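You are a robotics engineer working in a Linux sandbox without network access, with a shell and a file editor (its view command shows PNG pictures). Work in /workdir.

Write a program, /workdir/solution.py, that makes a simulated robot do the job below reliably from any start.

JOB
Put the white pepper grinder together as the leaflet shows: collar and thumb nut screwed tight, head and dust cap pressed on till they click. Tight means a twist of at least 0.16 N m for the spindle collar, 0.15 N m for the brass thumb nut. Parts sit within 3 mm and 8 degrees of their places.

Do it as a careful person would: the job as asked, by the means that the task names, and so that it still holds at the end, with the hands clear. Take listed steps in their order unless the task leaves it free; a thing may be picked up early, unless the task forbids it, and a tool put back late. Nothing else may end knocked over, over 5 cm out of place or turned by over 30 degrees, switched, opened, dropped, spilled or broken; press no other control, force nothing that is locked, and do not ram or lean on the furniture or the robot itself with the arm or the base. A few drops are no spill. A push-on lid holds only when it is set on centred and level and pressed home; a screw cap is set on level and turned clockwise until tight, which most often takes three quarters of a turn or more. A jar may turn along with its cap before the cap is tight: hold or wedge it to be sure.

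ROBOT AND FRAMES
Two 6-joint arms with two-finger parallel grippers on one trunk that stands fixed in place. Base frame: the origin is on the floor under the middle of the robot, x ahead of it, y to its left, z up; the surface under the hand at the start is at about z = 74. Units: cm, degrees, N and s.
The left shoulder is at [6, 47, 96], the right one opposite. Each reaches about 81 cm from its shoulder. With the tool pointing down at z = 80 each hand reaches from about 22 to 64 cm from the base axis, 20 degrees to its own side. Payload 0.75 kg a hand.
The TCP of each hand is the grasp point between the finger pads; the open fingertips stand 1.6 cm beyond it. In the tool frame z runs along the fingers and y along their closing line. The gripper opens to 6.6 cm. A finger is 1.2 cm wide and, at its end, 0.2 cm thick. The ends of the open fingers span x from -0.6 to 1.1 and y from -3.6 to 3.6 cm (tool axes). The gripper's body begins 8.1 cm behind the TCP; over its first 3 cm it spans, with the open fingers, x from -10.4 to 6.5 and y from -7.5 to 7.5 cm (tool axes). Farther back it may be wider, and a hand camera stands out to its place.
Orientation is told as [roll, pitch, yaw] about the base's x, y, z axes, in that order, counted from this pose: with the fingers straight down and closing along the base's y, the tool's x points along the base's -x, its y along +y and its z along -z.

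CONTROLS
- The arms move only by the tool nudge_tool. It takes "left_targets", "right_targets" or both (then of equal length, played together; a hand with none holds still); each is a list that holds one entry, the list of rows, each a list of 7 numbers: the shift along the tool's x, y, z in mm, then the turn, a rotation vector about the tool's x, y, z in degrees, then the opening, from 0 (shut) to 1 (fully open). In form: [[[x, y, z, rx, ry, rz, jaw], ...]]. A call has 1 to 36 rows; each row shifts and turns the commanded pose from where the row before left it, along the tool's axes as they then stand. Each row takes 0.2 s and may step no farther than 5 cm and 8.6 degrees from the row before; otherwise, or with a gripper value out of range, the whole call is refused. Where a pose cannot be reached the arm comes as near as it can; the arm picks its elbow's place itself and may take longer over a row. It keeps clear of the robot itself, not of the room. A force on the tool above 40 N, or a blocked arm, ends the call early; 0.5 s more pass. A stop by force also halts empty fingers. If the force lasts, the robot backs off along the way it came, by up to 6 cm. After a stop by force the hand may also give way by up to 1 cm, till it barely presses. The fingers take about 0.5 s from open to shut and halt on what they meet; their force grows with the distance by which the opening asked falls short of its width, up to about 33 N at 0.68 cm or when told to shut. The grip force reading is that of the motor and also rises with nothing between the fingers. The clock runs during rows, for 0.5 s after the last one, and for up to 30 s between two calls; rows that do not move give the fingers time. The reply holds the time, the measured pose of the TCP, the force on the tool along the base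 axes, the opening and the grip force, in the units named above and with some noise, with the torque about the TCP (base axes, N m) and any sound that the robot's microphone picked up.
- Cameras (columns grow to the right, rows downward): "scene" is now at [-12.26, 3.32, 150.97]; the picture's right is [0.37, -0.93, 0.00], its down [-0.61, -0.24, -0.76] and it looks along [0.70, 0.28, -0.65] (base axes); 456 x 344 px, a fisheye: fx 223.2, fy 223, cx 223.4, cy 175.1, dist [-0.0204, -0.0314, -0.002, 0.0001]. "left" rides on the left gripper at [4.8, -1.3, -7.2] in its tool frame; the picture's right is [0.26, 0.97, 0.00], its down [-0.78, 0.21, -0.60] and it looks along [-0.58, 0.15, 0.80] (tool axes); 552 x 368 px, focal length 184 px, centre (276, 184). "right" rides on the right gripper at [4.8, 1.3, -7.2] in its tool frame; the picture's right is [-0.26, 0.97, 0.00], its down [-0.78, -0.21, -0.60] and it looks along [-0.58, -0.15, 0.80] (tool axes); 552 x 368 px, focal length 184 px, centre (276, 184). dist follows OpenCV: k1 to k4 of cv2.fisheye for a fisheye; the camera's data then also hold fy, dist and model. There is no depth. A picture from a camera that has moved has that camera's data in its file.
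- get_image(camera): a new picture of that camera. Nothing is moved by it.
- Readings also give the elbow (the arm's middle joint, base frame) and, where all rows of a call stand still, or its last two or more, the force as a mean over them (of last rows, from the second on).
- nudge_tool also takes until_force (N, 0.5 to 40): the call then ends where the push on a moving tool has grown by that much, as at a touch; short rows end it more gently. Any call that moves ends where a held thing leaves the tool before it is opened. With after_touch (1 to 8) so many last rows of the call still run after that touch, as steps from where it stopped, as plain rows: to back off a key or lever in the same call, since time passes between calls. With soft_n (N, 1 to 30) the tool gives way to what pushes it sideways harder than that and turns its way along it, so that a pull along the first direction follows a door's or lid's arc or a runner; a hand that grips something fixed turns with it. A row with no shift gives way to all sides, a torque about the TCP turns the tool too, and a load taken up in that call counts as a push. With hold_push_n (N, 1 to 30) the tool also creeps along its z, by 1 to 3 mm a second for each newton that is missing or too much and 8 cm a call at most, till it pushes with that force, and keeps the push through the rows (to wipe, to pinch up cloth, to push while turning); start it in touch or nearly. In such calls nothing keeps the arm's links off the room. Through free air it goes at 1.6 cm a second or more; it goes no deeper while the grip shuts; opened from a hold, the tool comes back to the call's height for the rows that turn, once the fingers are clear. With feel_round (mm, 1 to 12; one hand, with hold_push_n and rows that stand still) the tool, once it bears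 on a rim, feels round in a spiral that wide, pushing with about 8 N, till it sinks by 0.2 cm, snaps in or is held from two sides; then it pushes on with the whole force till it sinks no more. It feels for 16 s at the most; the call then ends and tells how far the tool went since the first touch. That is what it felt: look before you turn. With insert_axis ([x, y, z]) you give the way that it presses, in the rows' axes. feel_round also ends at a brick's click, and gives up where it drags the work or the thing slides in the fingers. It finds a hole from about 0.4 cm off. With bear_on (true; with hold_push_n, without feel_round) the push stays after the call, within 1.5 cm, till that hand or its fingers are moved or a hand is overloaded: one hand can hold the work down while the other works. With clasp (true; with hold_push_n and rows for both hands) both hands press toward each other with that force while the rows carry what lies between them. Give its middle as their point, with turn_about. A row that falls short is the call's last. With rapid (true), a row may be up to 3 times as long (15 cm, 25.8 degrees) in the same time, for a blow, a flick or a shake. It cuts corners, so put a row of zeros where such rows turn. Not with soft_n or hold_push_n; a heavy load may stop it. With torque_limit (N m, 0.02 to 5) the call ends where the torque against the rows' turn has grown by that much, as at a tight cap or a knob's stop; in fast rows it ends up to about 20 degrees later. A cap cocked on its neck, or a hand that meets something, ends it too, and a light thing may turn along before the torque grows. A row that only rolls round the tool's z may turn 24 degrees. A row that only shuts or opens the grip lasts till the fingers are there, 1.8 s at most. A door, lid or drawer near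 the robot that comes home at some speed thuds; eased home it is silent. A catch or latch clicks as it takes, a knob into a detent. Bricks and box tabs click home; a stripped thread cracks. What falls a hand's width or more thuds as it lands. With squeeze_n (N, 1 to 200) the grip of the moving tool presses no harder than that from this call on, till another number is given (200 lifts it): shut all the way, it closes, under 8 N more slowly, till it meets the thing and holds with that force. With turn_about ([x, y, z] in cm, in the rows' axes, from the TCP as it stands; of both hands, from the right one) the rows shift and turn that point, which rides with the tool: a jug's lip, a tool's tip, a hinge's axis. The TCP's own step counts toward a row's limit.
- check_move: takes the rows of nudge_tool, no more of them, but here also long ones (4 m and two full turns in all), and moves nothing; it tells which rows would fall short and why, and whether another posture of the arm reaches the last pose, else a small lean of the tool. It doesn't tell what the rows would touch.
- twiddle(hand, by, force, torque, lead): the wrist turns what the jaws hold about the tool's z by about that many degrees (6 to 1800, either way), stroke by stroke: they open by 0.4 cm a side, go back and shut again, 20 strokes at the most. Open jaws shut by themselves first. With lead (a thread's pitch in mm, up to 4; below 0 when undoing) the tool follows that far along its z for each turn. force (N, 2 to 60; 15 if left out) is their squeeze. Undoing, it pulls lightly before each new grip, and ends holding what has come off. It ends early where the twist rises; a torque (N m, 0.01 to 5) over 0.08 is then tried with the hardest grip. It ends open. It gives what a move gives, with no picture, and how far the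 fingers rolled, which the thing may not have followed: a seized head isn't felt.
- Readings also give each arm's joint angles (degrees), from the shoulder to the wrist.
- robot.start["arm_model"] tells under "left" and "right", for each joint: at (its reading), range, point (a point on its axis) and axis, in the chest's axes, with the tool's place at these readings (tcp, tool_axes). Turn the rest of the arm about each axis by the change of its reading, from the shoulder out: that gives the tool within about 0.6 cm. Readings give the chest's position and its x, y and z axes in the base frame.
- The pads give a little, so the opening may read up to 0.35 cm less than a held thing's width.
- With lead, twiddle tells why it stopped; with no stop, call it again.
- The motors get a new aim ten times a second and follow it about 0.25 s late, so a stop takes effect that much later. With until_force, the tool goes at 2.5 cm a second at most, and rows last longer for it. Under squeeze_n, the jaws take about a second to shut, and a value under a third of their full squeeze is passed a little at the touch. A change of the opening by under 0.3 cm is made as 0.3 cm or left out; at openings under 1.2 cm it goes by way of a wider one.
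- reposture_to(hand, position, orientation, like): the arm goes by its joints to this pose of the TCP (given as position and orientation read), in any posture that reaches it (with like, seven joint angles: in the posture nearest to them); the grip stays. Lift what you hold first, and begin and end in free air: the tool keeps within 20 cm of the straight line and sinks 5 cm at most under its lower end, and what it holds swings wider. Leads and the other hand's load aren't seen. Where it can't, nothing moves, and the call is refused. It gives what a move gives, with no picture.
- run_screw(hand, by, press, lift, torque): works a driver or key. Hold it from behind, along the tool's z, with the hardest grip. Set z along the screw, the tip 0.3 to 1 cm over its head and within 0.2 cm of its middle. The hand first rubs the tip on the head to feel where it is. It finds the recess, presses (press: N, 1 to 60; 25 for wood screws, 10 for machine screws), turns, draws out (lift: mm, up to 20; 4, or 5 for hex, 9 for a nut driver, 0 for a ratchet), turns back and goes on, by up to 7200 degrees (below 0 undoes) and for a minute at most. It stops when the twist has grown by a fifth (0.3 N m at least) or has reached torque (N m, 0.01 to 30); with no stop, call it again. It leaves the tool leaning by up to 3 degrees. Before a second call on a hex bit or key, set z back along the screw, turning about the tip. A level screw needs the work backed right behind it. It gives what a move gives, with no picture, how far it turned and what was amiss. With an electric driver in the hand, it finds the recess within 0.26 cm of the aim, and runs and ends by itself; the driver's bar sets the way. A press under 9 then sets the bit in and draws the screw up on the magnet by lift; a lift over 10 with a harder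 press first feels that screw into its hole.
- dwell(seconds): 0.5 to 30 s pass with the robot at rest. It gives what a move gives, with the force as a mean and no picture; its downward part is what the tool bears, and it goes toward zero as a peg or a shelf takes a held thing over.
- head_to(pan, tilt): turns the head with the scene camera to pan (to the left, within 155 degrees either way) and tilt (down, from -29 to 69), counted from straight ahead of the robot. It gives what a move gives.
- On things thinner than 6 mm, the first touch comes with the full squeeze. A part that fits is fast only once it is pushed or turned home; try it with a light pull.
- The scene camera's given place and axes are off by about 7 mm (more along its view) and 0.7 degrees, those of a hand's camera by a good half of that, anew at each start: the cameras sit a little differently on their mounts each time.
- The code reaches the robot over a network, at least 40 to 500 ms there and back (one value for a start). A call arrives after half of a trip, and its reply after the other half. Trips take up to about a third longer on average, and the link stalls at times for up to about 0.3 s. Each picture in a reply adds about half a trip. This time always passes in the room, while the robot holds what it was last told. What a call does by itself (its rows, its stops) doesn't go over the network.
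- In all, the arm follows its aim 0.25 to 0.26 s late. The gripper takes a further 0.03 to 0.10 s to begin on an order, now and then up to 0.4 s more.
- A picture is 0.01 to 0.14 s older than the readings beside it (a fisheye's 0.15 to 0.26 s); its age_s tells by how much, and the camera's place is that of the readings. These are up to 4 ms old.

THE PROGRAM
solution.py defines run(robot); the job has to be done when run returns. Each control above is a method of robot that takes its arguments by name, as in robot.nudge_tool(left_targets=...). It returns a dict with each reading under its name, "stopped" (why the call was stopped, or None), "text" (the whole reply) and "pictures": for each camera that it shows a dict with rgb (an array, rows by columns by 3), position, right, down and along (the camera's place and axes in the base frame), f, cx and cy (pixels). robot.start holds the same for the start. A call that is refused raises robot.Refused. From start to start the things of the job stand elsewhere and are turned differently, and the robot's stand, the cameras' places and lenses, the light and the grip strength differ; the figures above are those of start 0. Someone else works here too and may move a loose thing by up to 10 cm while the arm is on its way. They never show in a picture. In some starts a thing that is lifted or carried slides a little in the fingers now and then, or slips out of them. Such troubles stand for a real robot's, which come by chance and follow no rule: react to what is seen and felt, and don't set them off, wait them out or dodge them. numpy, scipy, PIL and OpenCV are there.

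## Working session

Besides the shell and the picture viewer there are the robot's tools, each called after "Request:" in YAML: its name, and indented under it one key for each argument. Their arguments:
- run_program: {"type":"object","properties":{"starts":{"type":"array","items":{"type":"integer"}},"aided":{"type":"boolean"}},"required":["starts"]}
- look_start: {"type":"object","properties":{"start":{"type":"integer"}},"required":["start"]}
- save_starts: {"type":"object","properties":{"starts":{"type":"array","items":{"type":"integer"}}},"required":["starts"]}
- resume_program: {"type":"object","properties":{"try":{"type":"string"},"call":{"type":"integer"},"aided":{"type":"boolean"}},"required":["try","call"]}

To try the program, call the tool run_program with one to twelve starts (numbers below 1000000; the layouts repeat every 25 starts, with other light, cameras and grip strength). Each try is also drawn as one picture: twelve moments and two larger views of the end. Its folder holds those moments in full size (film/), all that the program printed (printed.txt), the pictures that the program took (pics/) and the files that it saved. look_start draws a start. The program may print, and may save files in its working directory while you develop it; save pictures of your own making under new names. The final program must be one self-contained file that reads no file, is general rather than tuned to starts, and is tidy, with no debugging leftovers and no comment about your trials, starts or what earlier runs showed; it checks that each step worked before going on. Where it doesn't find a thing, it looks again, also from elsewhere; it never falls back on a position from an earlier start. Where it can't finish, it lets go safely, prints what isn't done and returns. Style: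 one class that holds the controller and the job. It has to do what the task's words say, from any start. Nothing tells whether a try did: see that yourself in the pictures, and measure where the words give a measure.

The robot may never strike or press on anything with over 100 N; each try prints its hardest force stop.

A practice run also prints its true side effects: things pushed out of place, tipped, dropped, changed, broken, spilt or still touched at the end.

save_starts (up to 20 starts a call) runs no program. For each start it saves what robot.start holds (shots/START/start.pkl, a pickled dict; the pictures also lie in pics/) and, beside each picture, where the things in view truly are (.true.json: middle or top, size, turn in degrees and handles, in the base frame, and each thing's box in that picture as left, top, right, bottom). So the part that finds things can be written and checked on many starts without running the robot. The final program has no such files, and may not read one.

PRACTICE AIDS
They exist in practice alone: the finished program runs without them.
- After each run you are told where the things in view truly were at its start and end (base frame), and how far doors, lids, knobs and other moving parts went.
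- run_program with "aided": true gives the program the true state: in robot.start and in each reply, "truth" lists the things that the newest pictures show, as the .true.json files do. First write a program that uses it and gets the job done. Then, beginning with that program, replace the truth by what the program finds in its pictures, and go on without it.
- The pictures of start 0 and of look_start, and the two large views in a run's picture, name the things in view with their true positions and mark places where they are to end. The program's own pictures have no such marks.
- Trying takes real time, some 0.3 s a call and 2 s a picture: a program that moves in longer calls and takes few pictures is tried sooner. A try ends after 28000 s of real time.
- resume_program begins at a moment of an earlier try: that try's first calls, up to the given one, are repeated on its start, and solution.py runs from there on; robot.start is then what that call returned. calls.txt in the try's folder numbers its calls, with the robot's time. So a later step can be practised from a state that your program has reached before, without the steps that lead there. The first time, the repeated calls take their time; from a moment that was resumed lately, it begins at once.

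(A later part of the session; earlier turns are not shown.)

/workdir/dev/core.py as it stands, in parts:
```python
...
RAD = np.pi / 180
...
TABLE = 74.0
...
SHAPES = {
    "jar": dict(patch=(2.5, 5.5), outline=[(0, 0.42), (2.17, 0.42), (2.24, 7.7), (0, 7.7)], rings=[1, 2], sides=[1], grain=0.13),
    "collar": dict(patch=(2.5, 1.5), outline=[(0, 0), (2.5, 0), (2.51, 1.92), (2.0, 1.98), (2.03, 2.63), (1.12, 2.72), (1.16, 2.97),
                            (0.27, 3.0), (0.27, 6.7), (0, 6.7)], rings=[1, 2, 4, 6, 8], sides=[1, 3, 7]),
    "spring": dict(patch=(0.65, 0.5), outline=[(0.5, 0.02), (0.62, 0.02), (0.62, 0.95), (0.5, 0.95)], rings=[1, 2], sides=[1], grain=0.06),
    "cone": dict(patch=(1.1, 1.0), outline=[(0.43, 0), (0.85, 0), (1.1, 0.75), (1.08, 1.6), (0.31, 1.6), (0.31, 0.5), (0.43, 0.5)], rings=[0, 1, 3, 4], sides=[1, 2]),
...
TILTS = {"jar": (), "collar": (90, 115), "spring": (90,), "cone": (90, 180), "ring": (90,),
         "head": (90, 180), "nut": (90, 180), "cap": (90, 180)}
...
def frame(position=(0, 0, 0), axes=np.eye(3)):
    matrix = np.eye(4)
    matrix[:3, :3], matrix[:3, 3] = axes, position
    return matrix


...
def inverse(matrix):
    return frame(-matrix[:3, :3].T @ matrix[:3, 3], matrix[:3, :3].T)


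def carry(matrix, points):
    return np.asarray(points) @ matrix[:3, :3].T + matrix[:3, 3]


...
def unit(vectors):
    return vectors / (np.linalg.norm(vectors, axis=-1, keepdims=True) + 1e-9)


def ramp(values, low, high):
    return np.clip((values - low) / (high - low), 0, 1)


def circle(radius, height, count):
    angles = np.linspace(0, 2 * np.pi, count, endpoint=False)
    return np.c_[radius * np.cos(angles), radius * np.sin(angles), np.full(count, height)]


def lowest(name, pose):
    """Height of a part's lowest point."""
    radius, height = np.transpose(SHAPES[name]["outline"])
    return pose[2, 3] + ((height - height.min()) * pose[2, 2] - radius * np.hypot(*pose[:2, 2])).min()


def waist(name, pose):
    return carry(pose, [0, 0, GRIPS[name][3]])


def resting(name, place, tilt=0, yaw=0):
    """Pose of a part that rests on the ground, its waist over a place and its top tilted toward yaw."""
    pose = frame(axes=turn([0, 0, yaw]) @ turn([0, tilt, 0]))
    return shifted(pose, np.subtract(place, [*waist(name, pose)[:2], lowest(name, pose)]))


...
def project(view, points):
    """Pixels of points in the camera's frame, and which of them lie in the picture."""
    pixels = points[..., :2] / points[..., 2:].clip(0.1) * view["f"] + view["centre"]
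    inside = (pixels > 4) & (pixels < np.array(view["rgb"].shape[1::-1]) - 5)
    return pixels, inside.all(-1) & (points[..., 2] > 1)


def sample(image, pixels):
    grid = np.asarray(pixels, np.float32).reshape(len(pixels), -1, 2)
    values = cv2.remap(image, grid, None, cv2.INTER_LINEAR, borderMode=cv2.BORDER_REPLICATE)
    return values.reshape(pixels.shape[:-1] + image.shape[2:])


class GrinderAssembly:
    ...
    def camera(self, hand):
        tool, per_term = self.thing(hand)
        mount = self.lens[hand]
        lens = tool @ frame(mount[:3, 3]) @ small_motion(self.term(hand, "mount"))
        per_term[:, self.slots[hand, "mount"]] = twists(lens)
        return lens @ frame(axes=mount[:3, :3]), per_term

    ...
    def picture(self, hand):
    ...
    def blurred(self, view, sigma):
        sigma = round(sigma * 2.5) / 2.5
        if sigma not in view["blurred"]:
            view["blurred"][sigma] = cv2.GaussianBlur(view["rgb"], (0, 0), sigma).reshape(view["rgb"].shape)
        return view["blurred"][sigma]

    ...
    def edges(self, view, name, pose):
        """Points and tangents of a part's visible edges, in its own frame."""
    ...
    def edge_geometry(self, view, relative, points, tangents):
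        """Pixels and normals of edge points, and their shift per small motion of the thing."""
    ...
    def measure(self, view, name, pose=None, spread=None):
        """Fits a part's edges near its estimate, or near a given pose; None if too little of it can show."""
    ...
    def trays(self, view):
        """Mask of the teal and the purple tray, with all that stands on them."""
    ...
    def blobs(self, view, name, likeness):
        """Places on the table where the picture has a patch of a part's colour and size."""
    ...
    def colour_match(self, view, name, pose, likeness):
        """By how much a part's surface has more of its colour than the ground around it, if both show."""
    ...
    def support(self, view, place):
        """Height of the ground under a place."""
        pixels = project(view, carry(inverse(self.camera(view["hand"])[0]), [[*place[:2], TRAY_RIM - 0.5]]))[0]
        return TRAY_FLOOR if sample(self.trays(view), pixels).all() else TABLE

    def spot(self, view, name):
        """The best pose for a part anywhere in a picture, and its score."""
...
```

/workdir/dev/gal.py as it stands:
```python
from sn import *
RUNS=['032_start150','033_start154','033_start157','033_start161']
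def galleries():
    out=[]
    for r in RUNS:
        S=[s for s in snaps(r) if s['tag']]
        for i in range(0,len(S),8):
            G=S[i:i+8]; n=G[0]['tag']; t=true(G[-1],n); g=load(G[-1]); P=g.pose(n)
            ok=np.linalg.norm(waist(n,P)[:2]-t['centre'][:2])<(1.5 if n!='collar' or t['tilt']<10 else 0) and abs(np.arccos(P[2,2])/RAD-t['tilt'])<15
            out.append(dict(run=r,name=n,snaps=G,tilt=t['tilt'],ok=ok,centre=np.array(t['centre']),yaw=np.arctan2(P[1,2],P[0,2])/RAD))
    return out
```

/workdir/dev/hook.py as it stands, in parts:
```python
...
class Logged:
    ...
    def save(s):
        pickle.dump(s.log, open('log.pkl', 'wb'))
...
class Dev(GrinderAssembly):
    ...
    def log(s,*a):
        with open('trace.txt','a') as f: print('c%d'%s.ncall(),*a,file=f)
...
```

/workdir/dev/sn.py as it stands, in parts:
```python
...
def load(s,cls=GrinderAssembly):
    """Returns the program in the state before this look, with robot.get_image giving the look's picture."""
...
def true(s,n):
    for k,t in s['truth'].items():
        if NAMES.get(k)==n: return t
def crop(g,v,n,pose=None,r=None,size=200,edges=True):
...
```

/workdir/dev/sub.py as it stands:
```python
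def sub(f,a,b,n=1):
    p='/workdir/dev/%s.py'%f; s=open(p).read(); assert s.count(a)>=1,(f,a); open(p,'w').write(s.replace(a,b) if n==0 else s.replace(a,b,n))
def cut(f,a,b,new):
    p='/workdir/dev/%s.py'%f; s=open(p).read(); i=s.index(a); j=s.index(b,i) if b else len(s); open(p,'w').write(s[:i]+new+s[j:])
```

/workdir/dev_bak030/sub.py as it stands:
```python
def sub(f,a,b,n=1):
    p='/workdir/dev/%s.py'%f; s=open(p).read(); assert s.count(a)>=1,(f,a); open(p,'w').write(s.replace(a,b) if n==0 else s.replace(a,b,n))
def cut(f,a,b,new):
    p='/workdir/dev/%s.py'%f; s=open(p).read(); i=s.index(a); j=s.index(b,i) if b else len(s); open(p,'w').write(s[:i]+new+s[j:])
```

```bash
cd /workdir; cp -r dev dev_bak034; cat > /tmp/e2.py <<'E'
from sub import sub,cut
sub('p0','''rings=[1, 2], sides=[1], grain=0.06),''','''rings=[1, 2], sides=[1], grain=0.06,
                   coils=[(0.46, 0.05), (0.6, 0.28), (0.6, 0.5), (0.6, 0.72), (0.46, 0.92)]),''')
sub('p1','''def yaw_and_lean(tool):''','''def ways_to_rest(name, place):
    return [resting(name, place, tilt, yaw) for tilt in (0, *TILTS[name]) for yaw in range(0, 360 if tilt % 180 else 1, 30)]


def lying(pose):
    return abs(pose[2, 2]) < 0.7


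def on_ground(pose, slack):
    """Spread of a pose that may be shifted and turned on level ground."""
    return [0.05, slack, slack, 25 * slack, 2, 0] if lying(pose) else [slack, slack, 0.02, 0.1, 0.1, 0]


def yaw_and_lean(tool):''')
sub('p2','''    def edges(self, view, name, pose):''','''    def edges(self, view, name, pose, more_rings=()):''')
sub('p2','''in outline[shape["rings"]]:''','''in [*outline[shape["rings"]], *more_rings]:''')
sub('p2','''    # -------------------------------------------------------------- searching
''','''    def measure_resting(self, view, name, guess):
        """Fits a part that rests on the ground as in a guess; gives the fit's quality and pose."""
        fit = self.measure(view, name, guess, on_ground(guess, 0.2 + 0.2 * SHAPES[name]["patch"][0]))
        if not fit:
            return 0, guess
        place = [*waist(name, fit["pose"])[:2], lowest(name, guess)]
        yaw = np.arctan2(fit["pose"][1, 2], fit["pose"][0, 2]) / RAD if lying(guess) else 0
        return fit["quality"], resting(name, place, np.arccos(guess[2, 2].clip(-1, 1)) / RAD, yaw)

    def evidence(self, view, name, pose):
        """How well the picture's lines run along a part's edges, and how dark the hollow in its foot is."""
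        relative = inverse(self.camera(view["hand"])[0]) @ pose
        points, tangents = self.edges(view, name, pose, SHAPES[name].get("coils", ()))
        if len(points) < 10:
            return 0
        pixels, normals, _ = self.edge_geometry(view, relative, points, tangents)
        down, right = np.gradient(self.blurred(view, 0.8), axis=(0, 1))
        tensor = np.dstack([product.mean(2) for product in (right ** 2, down ** 2, right * down)])
        xx, yy, xy = sample(cv2.GaussianBlur(tensor, (0, 0), 1), pixels).T
        x, y = normals.T
        along = ((xx - yy) * (x ** 2 - y ** 2) + 4 * xy * x * y) / (xx + yy + 10)
        hollow = project(view, carry(relative, circle(SHAPES[name]["outline"][0][0] / 2, 0, 12)))[0]
        dark = 1 - 2 * ramp(sample(view["rgb"], hollow).max(1).mean(), 40, 100)
        facing = max(0, unit(relative[:3, 3]) @ relative[:3, 2]) * (name == "cap")
        return along.mean() * len(points) ** 0.55 * (1 + 0.5 * facing * dark)

    # -------------------------------------------------------------- searching
''')
cut('p2','    def spot(self',None,'''    def spot(self, view, name):
        """The best pose for a part anywhere in a picture, and its score."""
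        likeness = self.likeness(view, name)
        best = 0, None
        for place in self.blobs(view, name, likeness):
            guesses = ways_to_rest(name, [*place[:2], TABLE if name == "jar" else self.support(view, place)])
            for guess in guesses if name in self.unsure else guesses[:1]:
                quality, pose = self.measure_resting(view, name, guess)
                score = quality and quality * self.colour_match(view, name, pose, likeness)
                if score > best[0]:
                    best = score, pose
        return best
''')
sub('p1','self.parent, self.anchor, self.lost = {}, {}, set()','self.parent, self.anchor, self.lost, self.unsure = {}, {}, set(), set()')
E
cd dev; PYTHONPATH=$PYTHONPATH:/workdir/dev python /tmp/e2.py; cd ..
cat > /tmp/c.py <<'E'
from gal import *
part=int(sys.argv[1]); Gs=galleries()[part::2]; rng=np.random.default_rng(part); out=[]
for G in Gs:
    n=G['name']; line=[]
    for k in (6,7):
        s=G['snaps'][k]; g=load(s); v=g.picture(s['hand']); g.lost.add(n); g.unsure={n}; L=g.likeness(v,n); c=np.array(true(s,n)['centre'])
        for i,place in enumerate(g.blobs(v,n,L)):
            R=[]
            for q in ways_to_rest(n,[*place[:2],g.support(v,place)]):
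                q,p=g.measure_resting(v,n,q); R.append((q,g.colour_match(v,n,p,L) if q else 0,g.evidence(v,n,p) if q else 0,len(g.edges(v,n,p)[0]),np.linalg.norm(waist(n,p)[:2]-c[:2])))
            out.append(dict(run=G['run'],name=n,tilt=G['tilt'],k=k,i=i,d=np.linalg.norm(place[:2]-c[:2]),R=np.array(R),place=place))
pickle.dump(out,open('/tmp/ov%d.pkl'%part,'wb'))
E
export PYTHONPATH=$PYTHONPATH:/workdir/dev OMP_NUM_THREADS=1 OPENBLAS_NUM_THREADS=1; python /tmp/c.py 0 > /tmp/c0.txt 2>&1 & sleep 2; timeout 570 python /tmp/c.py 1 > /tmp/c1.txt 2>&1; wait; cat /tmp/c0.txt /tmp/c1.txt | tail
```

```text
(no output)
```

```bash
cd /workdir; cat > /tmp/b2.py <<'E'
import pickle,numpy as np
O=sum([pickle.load(open('/tmp/ov%d.pkl'%i,'rb')) for i in (0,1)],[])
from collections import defaultdict
V=defaultdict(list)
for r in O: V[r['name'],r['run'],r['tilt'],r['k'],].append(r)
for label,fn in (('q*c',lambda R:R[:,0]*R[:,1]),('q',lambda R:R[:,0]),('q*coh',lambda R:R[:,0]*R[:,2]/R[:,3].clip(1)**.55)):
    print(label)
    for n in sorted({r['name'] for r in O}):
        T=sorted(fn(r['R']).max() for r in O if r['name']==n and r['d']<2.5); F=sorted([fn(r['R']).max() for r in O if r['name']==n and r['d']>=2.5])[::-1]
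        miss=[(k[1][-3:],k[2],k[3]) for k,v in V.items() if k[0]==n and min(r['d'] for r in v)>=2.5]
        print('  ',n,len(T),np.round(T[:9],2),'false',len(F),np.round(F[:7],2),miss if label=='q' else '')
E
python /tmp/b2.py
```

```text
q*c
   cap 25 [0.12 0.13 0.14 0.15 0.16 0.18 0.18 0.19 0.19] false 69 [0.26 0.25 0.24 0.23 0.23 0.21 0.21] 
   collar 12 [0.22 0.29 0.29 0.4  0.48 0.48 0.49 0.5  0.51] false 0 [] 
   cone 24 [0.08 0.11 0.14 0.17 0.18 0.19 0.2  0.2  0.22] false 85 [0.14 0.13 0.13 0.12 0.12 0.12 0.12] 
   head 24 [0.37 0.38 0.41 0.42 0.44 0.44 0.46 0.47 0.49] false 0 [] 
   nut 18 [0.3  0.37 0.4  0.42 0.42 0.43 0.46 0.46 0.47] false 0 [] 
   ring 28 [0.1  0.17 0.27 0.28 0.28 0.3  0.31 0.32 0.33] false 63 [0.19 0.16 0.14 0.14 0.13 0.13 0.13] 
   spring 10 [0.4  0.43 0.45 0.46 0.48 0.49 0.52 0.54 0.56] false 50 [0.36 0.32 0.29 0.28 0.28 0.19 0.19] 
q
   cap 25 [0.45 0.47 0.47 0.54 0.54 0.55 0.57 0.61 0.62] false 69 [0.68 0.64 0.57 0.55 0.52 0.5  0.48] [('157', 0, 6), ('157', 0, 7), ('157', 180, 7)]
   collar 12 [0.48 0.52 0.54 0.55 0.55 0.56 0.58 0.59 0.62] false 0 [] []
   cone 24 [0.48 0.5  0.52 0.55 0.56 0.57 0.57 0.59 0.63] false 85 [0.57 0.55 0.51 0.51 0.49 0.49 0.48] []
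   head 24 [0.46 0.47 0.48 0.49 0.51 0.51 0.54 0.56 0.56] false 0 [] []
   nut 18 [0.46 0.53 0.54 0.59 0.6  0.6  0.62 0.66 0.67] false 0 [] []
   ring 28 [0.33 0.49 0.54 0.54 0.57 0.57 0.59 0.6  0.6 ] false 63 [0.64 0.59 0.58 0.58 0.58 0.56 0.53] [('150', 90, 6)]
   spring 10 [0.55 0.55 0.63 0.64 0.68 0.69 0.7  0.7  0.71] false 50 [0.64 0.6  0.59 0.58 0.58 0.57 0.57] [('150', 90, 6), ('150', 90, 7)]
q*coh
   cap 25 [0.32 0.34 0.36 0.37 0.38 0.41 0.45 0.45 0.46] false 69 [0.43 0.39 0.32 0.27 0.26 0.23 0.2 ] 
   collar 12 [0.2  0.23 0.3  0.3  0.32 0.33 0.34 0.35 0.5 ] false 0 [] 
   cone 24 [0.25 0.26 0.26 0.28 0.29 0.29 0.3  0.36 0.38] false 85 [0.27 0.24 0.24 0.23 0.22 0.18 0.15] 
   head 24 [0.35 0.38 0.38 0.39 0.41 0.41 0.44 0.44 0.46] false 0 [] 
   nut 18 [0.26 0.27 0.28 0.29 0.29 0.32 0.32 0.36 0.37] false 0 [] 
   ring 28 [0.09 0.16 0.31 0.35 0.35 0.36 0.37 0.37 0.38] false 63 [0.33 0.28 0.27 0.27 0.27 0.26 0.26] 
   spring 10 [0.18 0.19 0.21 0.22 0.25 0.27 0.31 0.37 0.41] false 50 [0.41 0.41 0.37 0.36 0.31 0.3  0.28] 
```

```bash
cd /workdir; cat > /tmp/a.py <<'E'
from gal import *
O=sum([pickle.load(open('/tmp/ov%d.pkl'%i,'rb')) for i in (0,1)],[]); Gs=galleries(); ims=[]
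sc=lambda r:(r['R'][:,0]*r['R'][:,1]).max()
for n in ('cap','cone','ring','spring'):
  for ok in (False,True):
    for r in sorted([r for r in O if r['name']==n and (r['d']<2.5)==ok],key=lambda r:sc(r)*(1 if ok else -1))[:6]:
        for G in Gs:
            if G['name']==n and G['run']==r['run'] and G['tilt']==r['tilt']:
                s=G['snaps'][r['k']]; g=load(s); v=g.picture(s['hand']); g.lost.add(n); L=g.likeness(v,n); B=g.blobs(v,n,L)
                if len(B)>r['i'] and np.allclose(B[r['i']],r['place']): break
        P=frame([*r['place'][:2],74]); im=crop(g,v,n,P,r=5,size=130,edges=False); cv2.putText(im,'%s %.2f'%(n,sc(r)),(2,12),0,.45,(0,255,0),1); cv2.putText(im,'%.0f %.0f'%tuple(r['place'][:2]),(2,126),0,.45,(0,255,0),1)
        ims+=[im,crop(g,dict(v,rgb=np.dstack([L*212]*3)),n,P,r=5,size=130,edges=False)]
save(ims,12)
E
PYTHONPATH=$PYTHONPATH:/workdir/dev python /tmp/a.py
```

```text
(no output)
```

View /tmp/m.png

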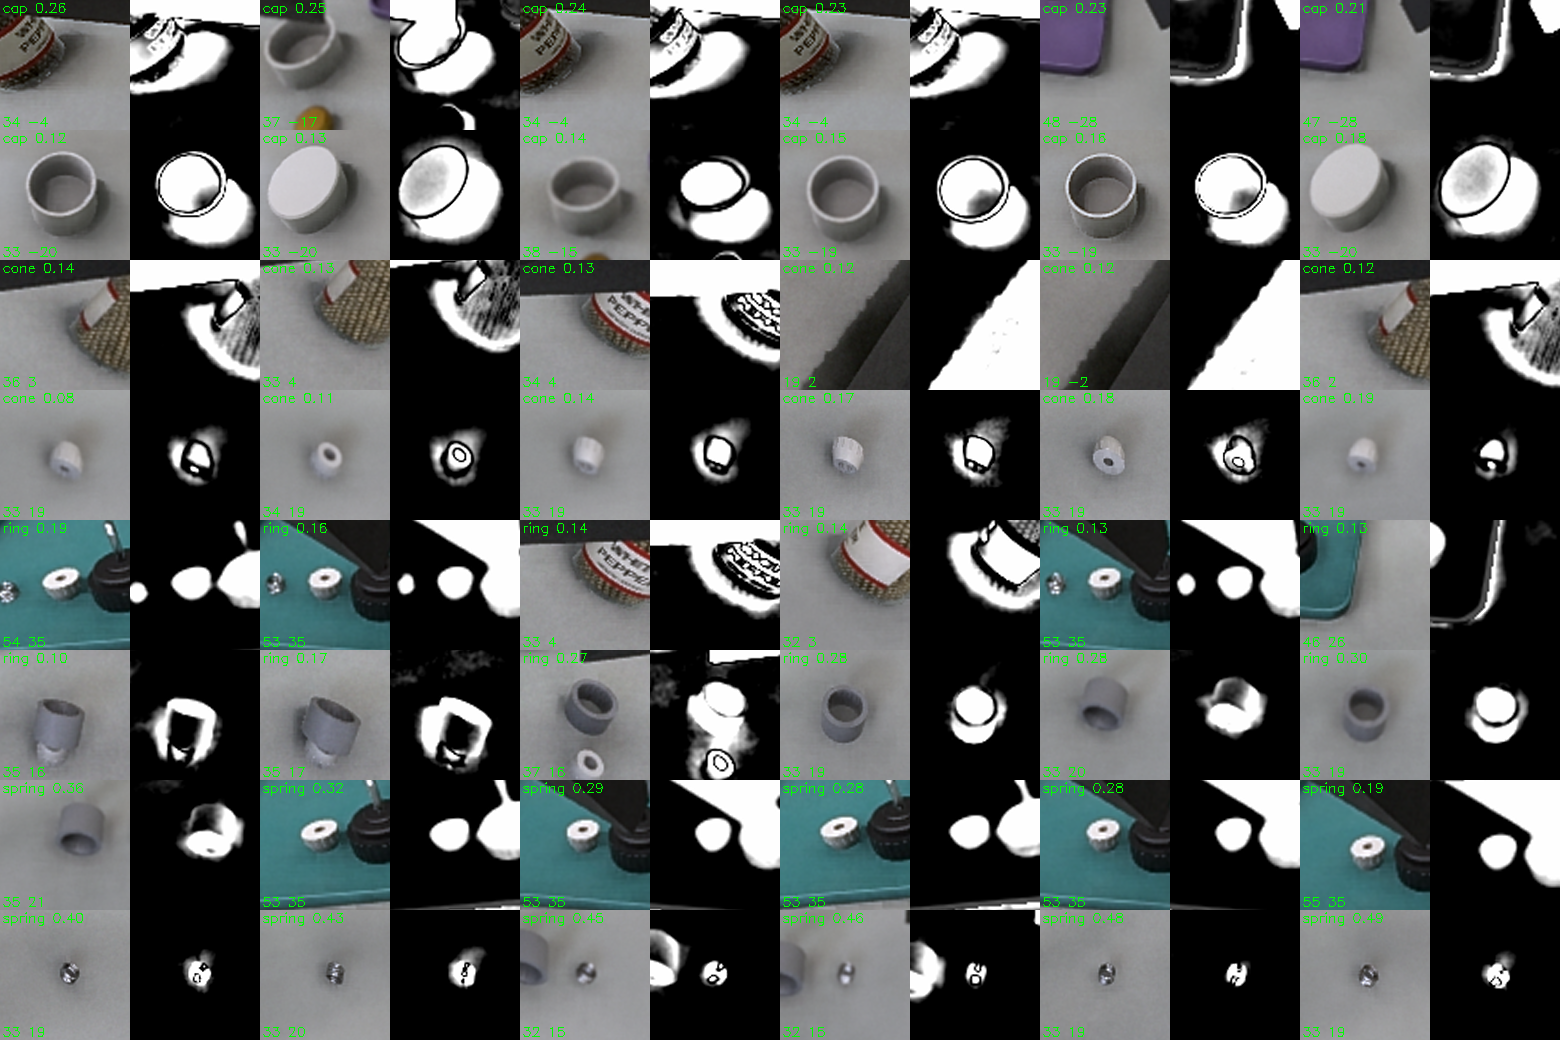

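```bash
cd /workdir; cat > /tmp/a.py <<'E'
from gal import *
Gs=galleries(); ims=[]
def lik(g,v,n,k):
    soft=g.blurred(v,0.8); bright=soft.max(2)+15; grey=1-ramp(np.ptp(soft,axis=2)/bright,.15,.3); trays=g.trays(v)
    lg=np.log(bright); fine=lg-cv2.GaussianBlur(lg,(0,0),2.0)
    e=ramp(np.sqrt(cv2.GaussianBlur(fine**2,(0,0),1.0)),.008,.02)
    size=int(SHAPES[n]['patch'][0]*k)|1
    e=e*(1-cv2.dilate(np.uint8((grey<.5)|(bright<50)),np.ones((7,7))))
    f=cv2.morphologyEx(np.float32(e),cv2.MORPH_CLOSE,cv2.getStructuringElement(cv2.MORPH_ELLIPSE,(size,size)))
    return e,np.float32(grey*np.maximum(f,cv2.erode(trays,np.ones((5,5)))))
for n,run,tilt,k in (('cap','150',0,6),('cap','154',90,7),('ring','161',90,6),('cone','157',90,6),('cone','154',180,7)):
    G=[G for G in Gs if G['name']==n and G['run'].endswith(run) and abs(G['tilt']-tilt)<10][0]
    s=G['snaps'][k]; g=load(s); v=g.picture(s['hand']); e,f=lik(g,v,n,14)
    for im in (v['rgb'][...,::-1],np.dstack([e*255]*3),np.dstack([f*255]*3)): ims.append(im.clip(0,255).astype('u1')[::-1,::-1][120:])
save(ims,3)
E
PYTHONPATH=$PYTHONPATH:/workdir/dev python /tmp/a.py
```

```text
(no output)
```

View /tmp/m.png

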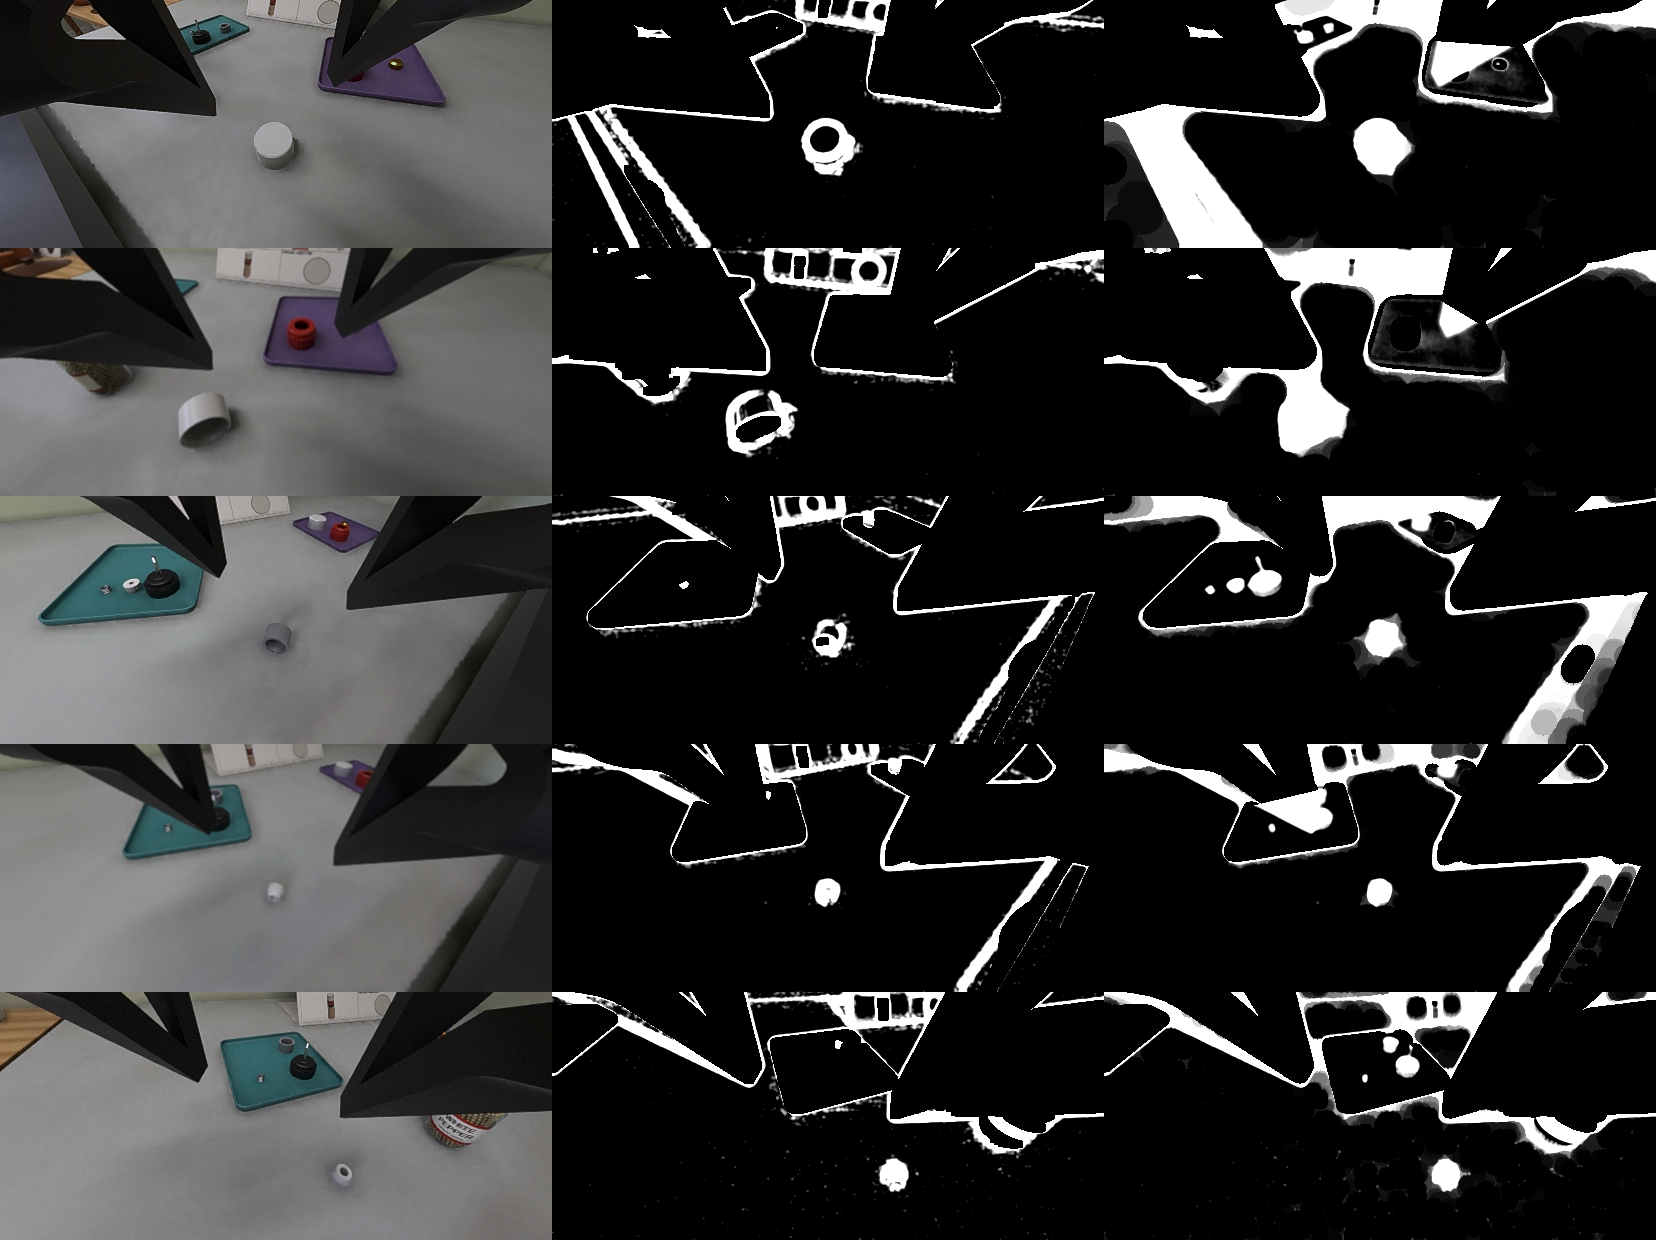

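```bash
cd /workdir; cat > /tmp/e3.py <<'E'
from sub import sub,cut
cut('p2','''        trays = self.trays(view)
        table = grey''','''    def blobs(''','''        # The other parts are as grey as the table: there they show only by their sharp edges.
        fine = np.log(bright) - cv2.GaussianBlur(np.log(bright), (0, 0), 2)
        sharp = ramp(np.sqrt(cv2.GaussianBlur(fine ** 2, (0, 0), 1)), 0.008, 0.02)
        sharp *= cv2.erode(np.uint8((grey > 0.5) & (bright > 50)), disc(3))
        reach = int(4 * SHAPES[name]["patch"][0]) + 2
        filled = cv2.erode(cv2.dilate(sharp, disc(reach)), disc(reach + 2))
        return grey * np.maximum(filled, cv2.erode(self.trays(view), np.ones((5, 5))))

''')
sub('p1','''def lowest(name, pose):''','''def disc(radius):
    return cv2.getStructuringElement(cv2.MORPH_ELLIPSE, (2 * radius + 1,) * 2)


def lowest(name, pose):''')
E
cd dev; PYTHONPATH=$PYTHONPATH:/workdir/dev python /tmp/e3.py; cd ..
cat > /tmp/c.py <<'E'
from gal import *
part=int(sys.argv[1]); Gs=[G for G in galleries() if G['name'] in('cap','cone','ring','spring')][part::2]; rng=np.random.default_rng(part); out=[]
for G in Gs:
    n=G['name']; line=[]
    for k in (6,7):
        s=G['snaps'][k]; g=load(s); v=g.picture(s['hand']); g.lost.add(n); g.unsure={n}; L=g.likeness(v,n); c=np.array(true(s,n)['centre'])
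        for i,place in enumerate(g.blobs(v,n,L)):
            R=[]
            if np.linalg.norm(place[:2]-c[:2])>2.5 and min(np.linalg.norm(place[:2]-true(s,m)['centre'][:2]) for m in SHAPES if m!='jar' and true(s,m))<3: continue
            for q in ways_to_rest(n,[*place[:2],g.support(v,place)]):
                q,p=g.measure_resting(v,n,q); R.append((q,g.colour_match(v,n,p,L) if q else 0,g.evidence(v,n,p) if q else 0,len(g.edges(v,n,p)[0]),np.linalg.norm(waist(n,p)[:2]-c[:2])))
            out.append(dict(run=G['run'],name=n,tilt=G['tilt'],k=k,i=i,d=np.linalg.norm(place[:2]-c[:2]),R=np.array(R),place=place))
pickle.dump(out,open('/tmp/ov%d.pkl'%part,'wb'))
E
export PYTHONPATH=$PYTHONPATH:/workdir/dev OMP_NUM_THREADS=1 OPENBLAS_NUM_THREADS=1; python /tmp/c.py 0 > /tmp/c0.txt 2>&1 & sleep 2; timeout 570 python /tmp/c.py 1 > /tmp/c1.txt 2>&1; wait; cat /tmp/c0.txt /tmp/c1.txt | tail; python /tmp/b2.py
```

```text
q*c
   cap 24 [0.09 0.1  0.13 0.18 0.18 0.2  0.22 0.22 0.22] false 32 [0.17 0.15 0.13 0.13 0.12 0.1  0.1 ] 
   cone 24 [0.29 0.31 0.32 0.32 0.33 0.34 0.35 0.36 0.36] false 76 [0.16 0.15 0.14 0.14 0.13 0.12 0.12] 
   ring 26 [0.27 0.28 0.4  0.41 0.42 0.42 0.42 0.42 0.43] false 76 [0.2  0.2  0.2  0.19 0.18 0.18 0.18] 
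   spring 10 [0.48 0.52 0.56 0.57 0.59 0.62 0.66 0.67 0.68] false 36 [0.35 0.33 0.1  0.09 0.09 0.08 0.08] 
q
   cap 24 [0.41 0.47 0.47 0.51 0.52 0.54 0.55 0.57 0.6 ] false 32 [0.74 0.64 0.6  0.56 0.54 0.54 0.54] [('161', 0, 7), ('157', 0, 7)]
   cone 24 [0.47 0.51 0.52 0.55 0.55 0.56 0.57 0.6  0.62] false 76 [0.58 0.55 0.55 0.55 0.53 0.53 0.52] []
   ring 26 [0.48 0.55 0.57 0.57 0.57 0.59 0.6  0.6  0.63] false 76 [0.65 0.63 0.52 0.5  0.5  0.49 0.49] [('150', 146, 6), ('150', 146, 7), ('150', 90, 6), ('150', 90, 7)]
   spring 10 [0.55 0.57 0.63 0.65 0.67 0.68 0.7  0.71 0.72] false 36 [0.64 0.64 0.6  0.52 0.49 0.47 0.44] [('150', 90, 6), ('150', 90, 7)]
q*coh
   cap 24 [0.29 0.32 0.32 0.33 0.37 0.41 0.41 0.43 0.43] false 32 [0.4  0.26 0.25 0.24 0.23 0.21 0.19] 
   cone 24 [0.25 0.26 0.27 0.28 0.28 0.29 0.31 0.38 0.38] false 76 [0.27 0.26 0.25 0.24 0.24 0.23 0.2 ] 
   ring 26 [0.3  0.35 0.35 0.36 0.37 0.37 0.38 0.39 0.39] false 76 [0.31 0.27 0.27 0.26 0.23 0.22 0.19] 
   spring 10 [0.19 0.19 0.21 0.22 0.25 0.27 0.31 0.35 0.41] false 36 [0.51 0.48 0.37 0.35 0.34 0.28 0.26] 
```

```bash
cd /workdir; cat > /tmp/a.py <<'E'
from gal import *
Gs=[G for G in galleries() if G['name']=='cap']; ims=[]
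def lik(g,v,n,reach,lo=.008,hi=.02):
    soft=g.blurred(v,0.8); bright=soft.max(2)+15; grey=1-ramp(np.ptp(soft,axis=2)/bright,.15,.3); trays=g.trays(v)
    fine = np.log(bright) - cv2.GaussianBlur(np.log(bright), (0, 0), 2)
    sharp = ramp(np.sqrt(cv2.GaussianBlur(fine ** 2, (0, 0), 1)), lo,hi)
    sharp *= cv2.erode(np.uint8((grey > 0.5) & (bright > 50)), disc(3))
    filled = cv2.erode(cv2.dilate(sharp, disc(reach)), disc(reach + 2))
    return grey * np.maximum(filled, cv2.erode(trays, np.ones((5, 5))))
rows=[]
for G in Gs:
  for k in (6,7):
    s=G['snaps'][k]; g=load(s); v=g.picture(s['hand']); n='cap'; P=g.pose(n); g.lost.add(n)
    if not G['ok']: continue
    q,P=g.measure_resting(v,n,P); Ls=[lik(g,v,n,*a) for a in ((12,),(17,),(22,),(17,.005,.014),(22,.005,.014))]; c=[g.colour_match(v,n,P,L) for L in Ls]
    print(G['run'],G['tilt'],k,'%.2f'%q,np.array(c)); rows.append((c[1],[crop(g,v,n,P,r=6,size=130,edges=False)]+[crop(g,dict(v,rgb=np.dstack([L*212]*3)),n,P,r=6,size=130,edges=False) for L in Ls]))
save(sum([r[1] for r in sorted(rows,key=lambda r:r[0])[:10]],[]),12)
E
PYTHONPATH=$PYTHONPATH:/workdir/dev python /tmp/a.py
```

```text
032_start150 0 6 0.65 [-0.03  0.45  0.45  0.33  0.32]
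032_start150 0 7 0.71 [-0.1   0.41  0.37  0.25  0.22]
032_start150 90 6 0.56 [0.5  0.48 0.48 0.35 0.35]
032_start150 90 7 0.59 [0.35 0.35 0.35 0.26 0.25]
032_start150 180 6 0.50 [0.49 0.49 0.49 0.34 0.34]
032_start150 180 7 0.58 [0.4  0.38 0.37 0.25 0.22]
032_start150 90 6 0.71 [0.46 0.46 0.46 0.29 0.29]
032_start150 90 7 0.59 [0.4  0.39 0.38 0.31 0.29]
033_start154 0 6 0.76 [-0.02  0.53  0.52  0.35  0.34]
033_start154 0 7 0.69 [-0.01  0.5   0.49  0.31  0.28]
033_start154 90 6 0.52 [0.48 0.47 0.47 0.43 0.42]
033_start154 90 7 0.51 [0.38 0.38 0.37 0.33 0.31]
033_start154 180 6 0.40 [0.52 0.51 0.51 0.41 0.4 ]
033_start154 180 7 0.43 [0.57 0.56 0.56 0.39 0.39]
033_start154 90 6 0.56 [0.51 0.51 0.51 0.41 0.4 ]
033_start154 90 7 0.53 [0.41 0.41 0.39 0.32 0.3 ]
033_start157 0 6 0.79 [0.19 0.41 0.41 0.31 0.3 ]
033_start157 0 7 0.71 [-0.05  0.39  0.35  0.21  0.21]
033_start161 0 6 0.72 [-0.01  0.43  0.43  0.34  0.34]
033_start161 0 7 0.65 [-0.08  0.45  0.45  0.32  0.31]
033_start161 90 6 0.55 [0.5  0.49 0.49 0.39 0.38]
033_start161 90 7 0.53 [0.39 0.39 0.37 0.33 0.31]
033_start161 180 6 0.39 [0.48 0.48 0.48 0.4  0.4 ]
033_start161 180 7 0.43 [0.38 0.36 0.36 0.23 0.22]
033_start161 90 6 0.64 [0.43 0.43 0.43 0.37 0.35]
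033_start161 90 7 0.65 [0.4  0.4  0.37 0.3  0.27]
```

View /tmp/m.png

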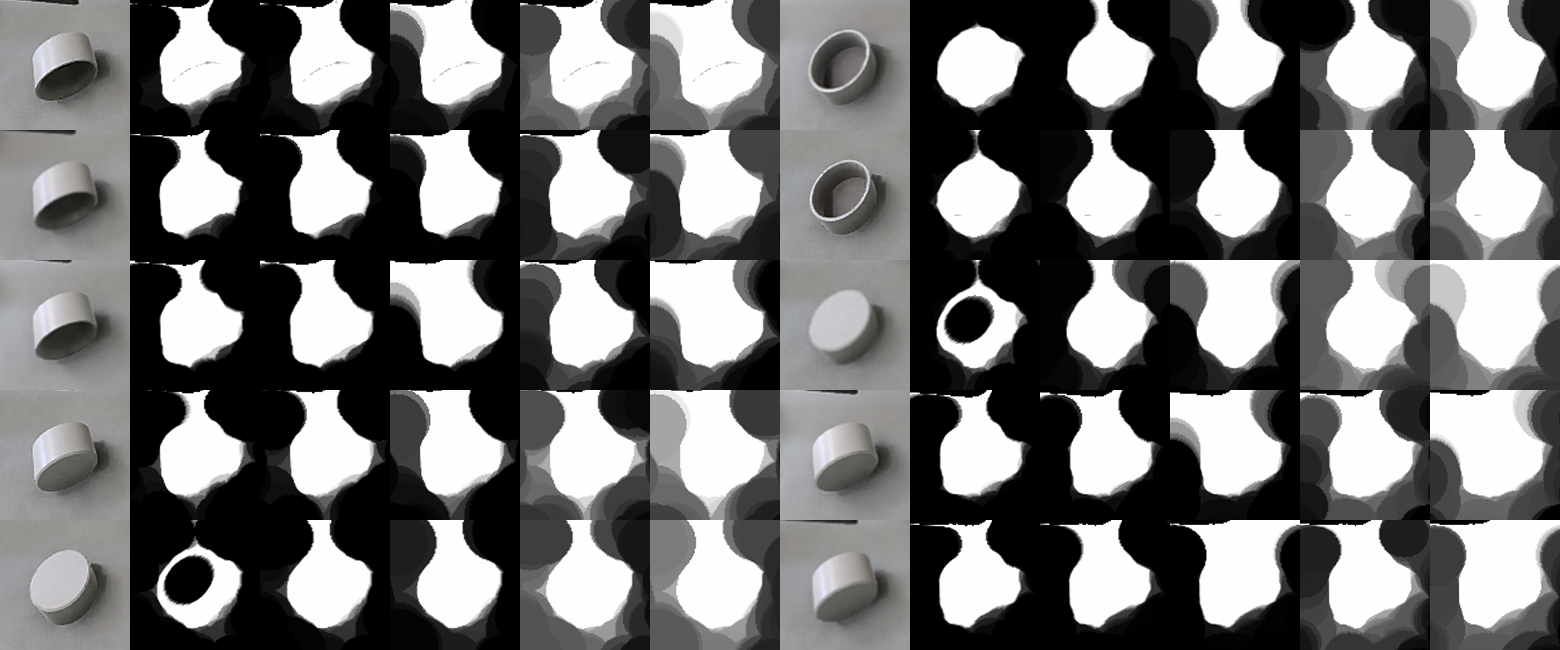

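```bash
cd /workdir; for r in runs/030_*; do echo $r; grep -B3 " sits " $r/trace.txt | awk '/look/{l=l" | "$3" "; for(i=5;i<=NF;i+=2) L[$i]=$(i+1); ll[++n]=$0} / sits /{p=$3; s=""; for(j=n-1;j<=n;j++){ m=split(ll[j],a," "); for(i=5;i<=m;i+=2) if(a[i]==p||a[i]=="!"p) s=s" "substr(a[3],1,1)":"(a[i]==p?"":"!")a[i+1]} printf "%s %s%s;  ", p,substr($4,1,1),s} END{print ""}'; done
```

```text
runs/030_start108
collar T l:0.55/0 r:0.53/2;  collar T l:0.53/1 r:0.54/0;  spring T l:0.66/4;  cone T l:0.45/1 r:0.47/0;  ring T l:0.67/3 r:0.56/3;  head T r:0.67/1 l:0.68/2;  head T r:0.59/2 l:0.67/1;  nut T r:0.54/1 l:0.53/1;  nut T r:0.55/1 l:0.55/1;  cap T r:0.52/2 l:0.59/7;  cap T r:0.56/0 l:0.67/2;  
runs/030_start109
collar T l:0.58/0 r:0.47/1;  collar T l:0.52/2 r:0.46/1;  spring T l:0.55/3;  cone T l:0.54/1 r:!0.32/1;  ring T l:0.67/3 r:!0.32/1;  head F r:0.63/2 l:0.66/4;  head T r:0.68/2 l:0.64/3;  head T r:0.57/3 l:0.66/1;  nut T r:0.48/1 l:0.56/3;  nut T r:0.46/2 l:0.46/2;  cap T r:0.48/2 l:0.53/3;  cap T r:0.53/1 l:0.52/1;  
runs/030_start110
collar T l:0.50/0 r:0.51/0;  collar T l:0.48/2 r:0.51/1;  spring T l:0.47/3 r:0.60/1;  cone T l:0.34/1 r:0.45/0;  ring T l:0.59/3 r:0.46/3;  head T r:0.64/1 l:0.62/1;  head T r:0.58/2 l:0.69/4;  nut T r:0.54/1 l:0.51/1;  nut T r:0.64/1 l:0.53/2;  cap T r:0.75/1 l:0.52/1;  cap T r:0.60/0 l:0.54/1;  
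runs/030_start125
collar T l:0.55/0 r:0.52/1;  collar T l:0.54/4 r:0.56/0;  spring T l:0.51/3;  cone T l:0.59/1 r:0.48/0;  ring T l:0.68/3 r:0.59/1;  head T r:0.68/2 l:0.68/4;  head T r:0.64/3 l:0.69/2;  nut T r:0.59/1 l:0.52/1;  nut T r:0.63/1 l:0.41/1;  cap T r:0.58/1 l:0.63/5;  cap T r:0.68/0 l:0.66/1;  
runs/030_start126
collar T l:0.59/0 r:0.57/1;  collar T l:0.46/8 r:0.52/0;  spring T l:0.61/2 r:0.47/1;  cone T l:0.48/0 r:0.40/2;  ring T l:0.69/2 r:0.60/2;  head T r:0.68/1 l:0.67/2;  head T r:0.64/2 l:0.68/2;  nut T r:0.53/0 l:0.53/1;  nut T r:0.54/1 l:0.55/1;  cap T r:0.62/1 l:0.58/6;  cap T r:0.67/1 l:0.60/2;  
runs/030_start127
collar T l:0.53/0 r:0.53/1;  collar T l:0.44/2 r:0.51/0;  spring T l:0.47/4;  cone T l:0.51/1 r:!0.33/0;  ring T l:0.62/2 r:0.44/3;  head T r:0.68/1 l:0.64/4;  head T r:0.67/3 l:0.68/1;  nut T r:0.50/1 l:0.54/0;  nut T r:0.50/1 l:0.55/2;  cap T r:0.61/1 l:0.51/3;  cap T r:0.41/1 l:0.58/6;  
runs/030_start128
collar T l:0.50/0 r:0.55/0;  collar T l:0.46/2 r:0.53/1;  spring T l:0.50/2 r:0.60/1;  cone T l:0.54/1 r:0.43/0;  ring T l:0.63/1 r:0.54/1;  head T r:0.65/2 l:0.61/1;  head T r:0.59/3 l:0.66/6;  nut T r:0.53/1 l:0.50/1;  nut T r:0.63/1 l:0.51/1;  cap T r:0.69/1 l:0.57/1;  cap T r:0.60/0 l:0.62/1;  
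runs/030_start129
collar T l:0.55/0 r:0.51/0;  collar T l:0.51/2 r:0.51/1;  spring T l:0.56/2 r:0.57/2;  cone F l:!0.33/5 r:0.52/17;  cone F l:!0.28/1 r:0.42/1;  cone F l:!0.19/1 r:0.45/1;  cone F l:!0.22/1 r:0.39/0;  cone F l:!0.17/1 r:0.37/2;  
runs/030_start130
collar T l:0.55/1 r:0.56/1;  collar T l:0.53/2 r:0.43/3;  spring T l:0.49/3;  cone T l:0.38/1 r:!0.29/1;  ring T l:0.68/1 r:0.53/3;  head T r:0.62/2 l:0.62/2;  head T r:0.62/4 l:0.65/1;  
runs/030_start131

runs/030_start132
collar T l:0.54/0 r:0.56/1;  collar T l:0.53/2 r:0.47/1;  spring T l:0.47/4;  cone T l:0.57/1 r:0.38/0;  ring T l:0.64/4 r:0.64/2;  head T r:0.65/2 l:0.65/1;  head T r:0.65/2 l:0.71/1;  nut T r:0.53/1 l:0.53/2;  nut T r:0.63/1 l:0.57/2;  cap T r:0.52/1 l:0.67/3;  cap T r:0.61/0 l:0.69/0;  
runs/030_start137
collar T l:0.51/0 r:0.49/1;  collar T l:0.49/2 r:0.47/2;  spring T l:0.56/4;  cone T l:0.36/3 r:!0.35/3;  ring T l:0.62/1 r:0.59/3;  head T r:0.63/1 l:0.62/2;  head T r:0.58/3 l:0.67/1;  nut T r:0.50/1 l:0.53/1;  nut T r:0.47/1 l:0.64/1;  cap T r:0.51/1 l:0.57/3;  cap T r:0.52/1 l:0.66/0;  
```

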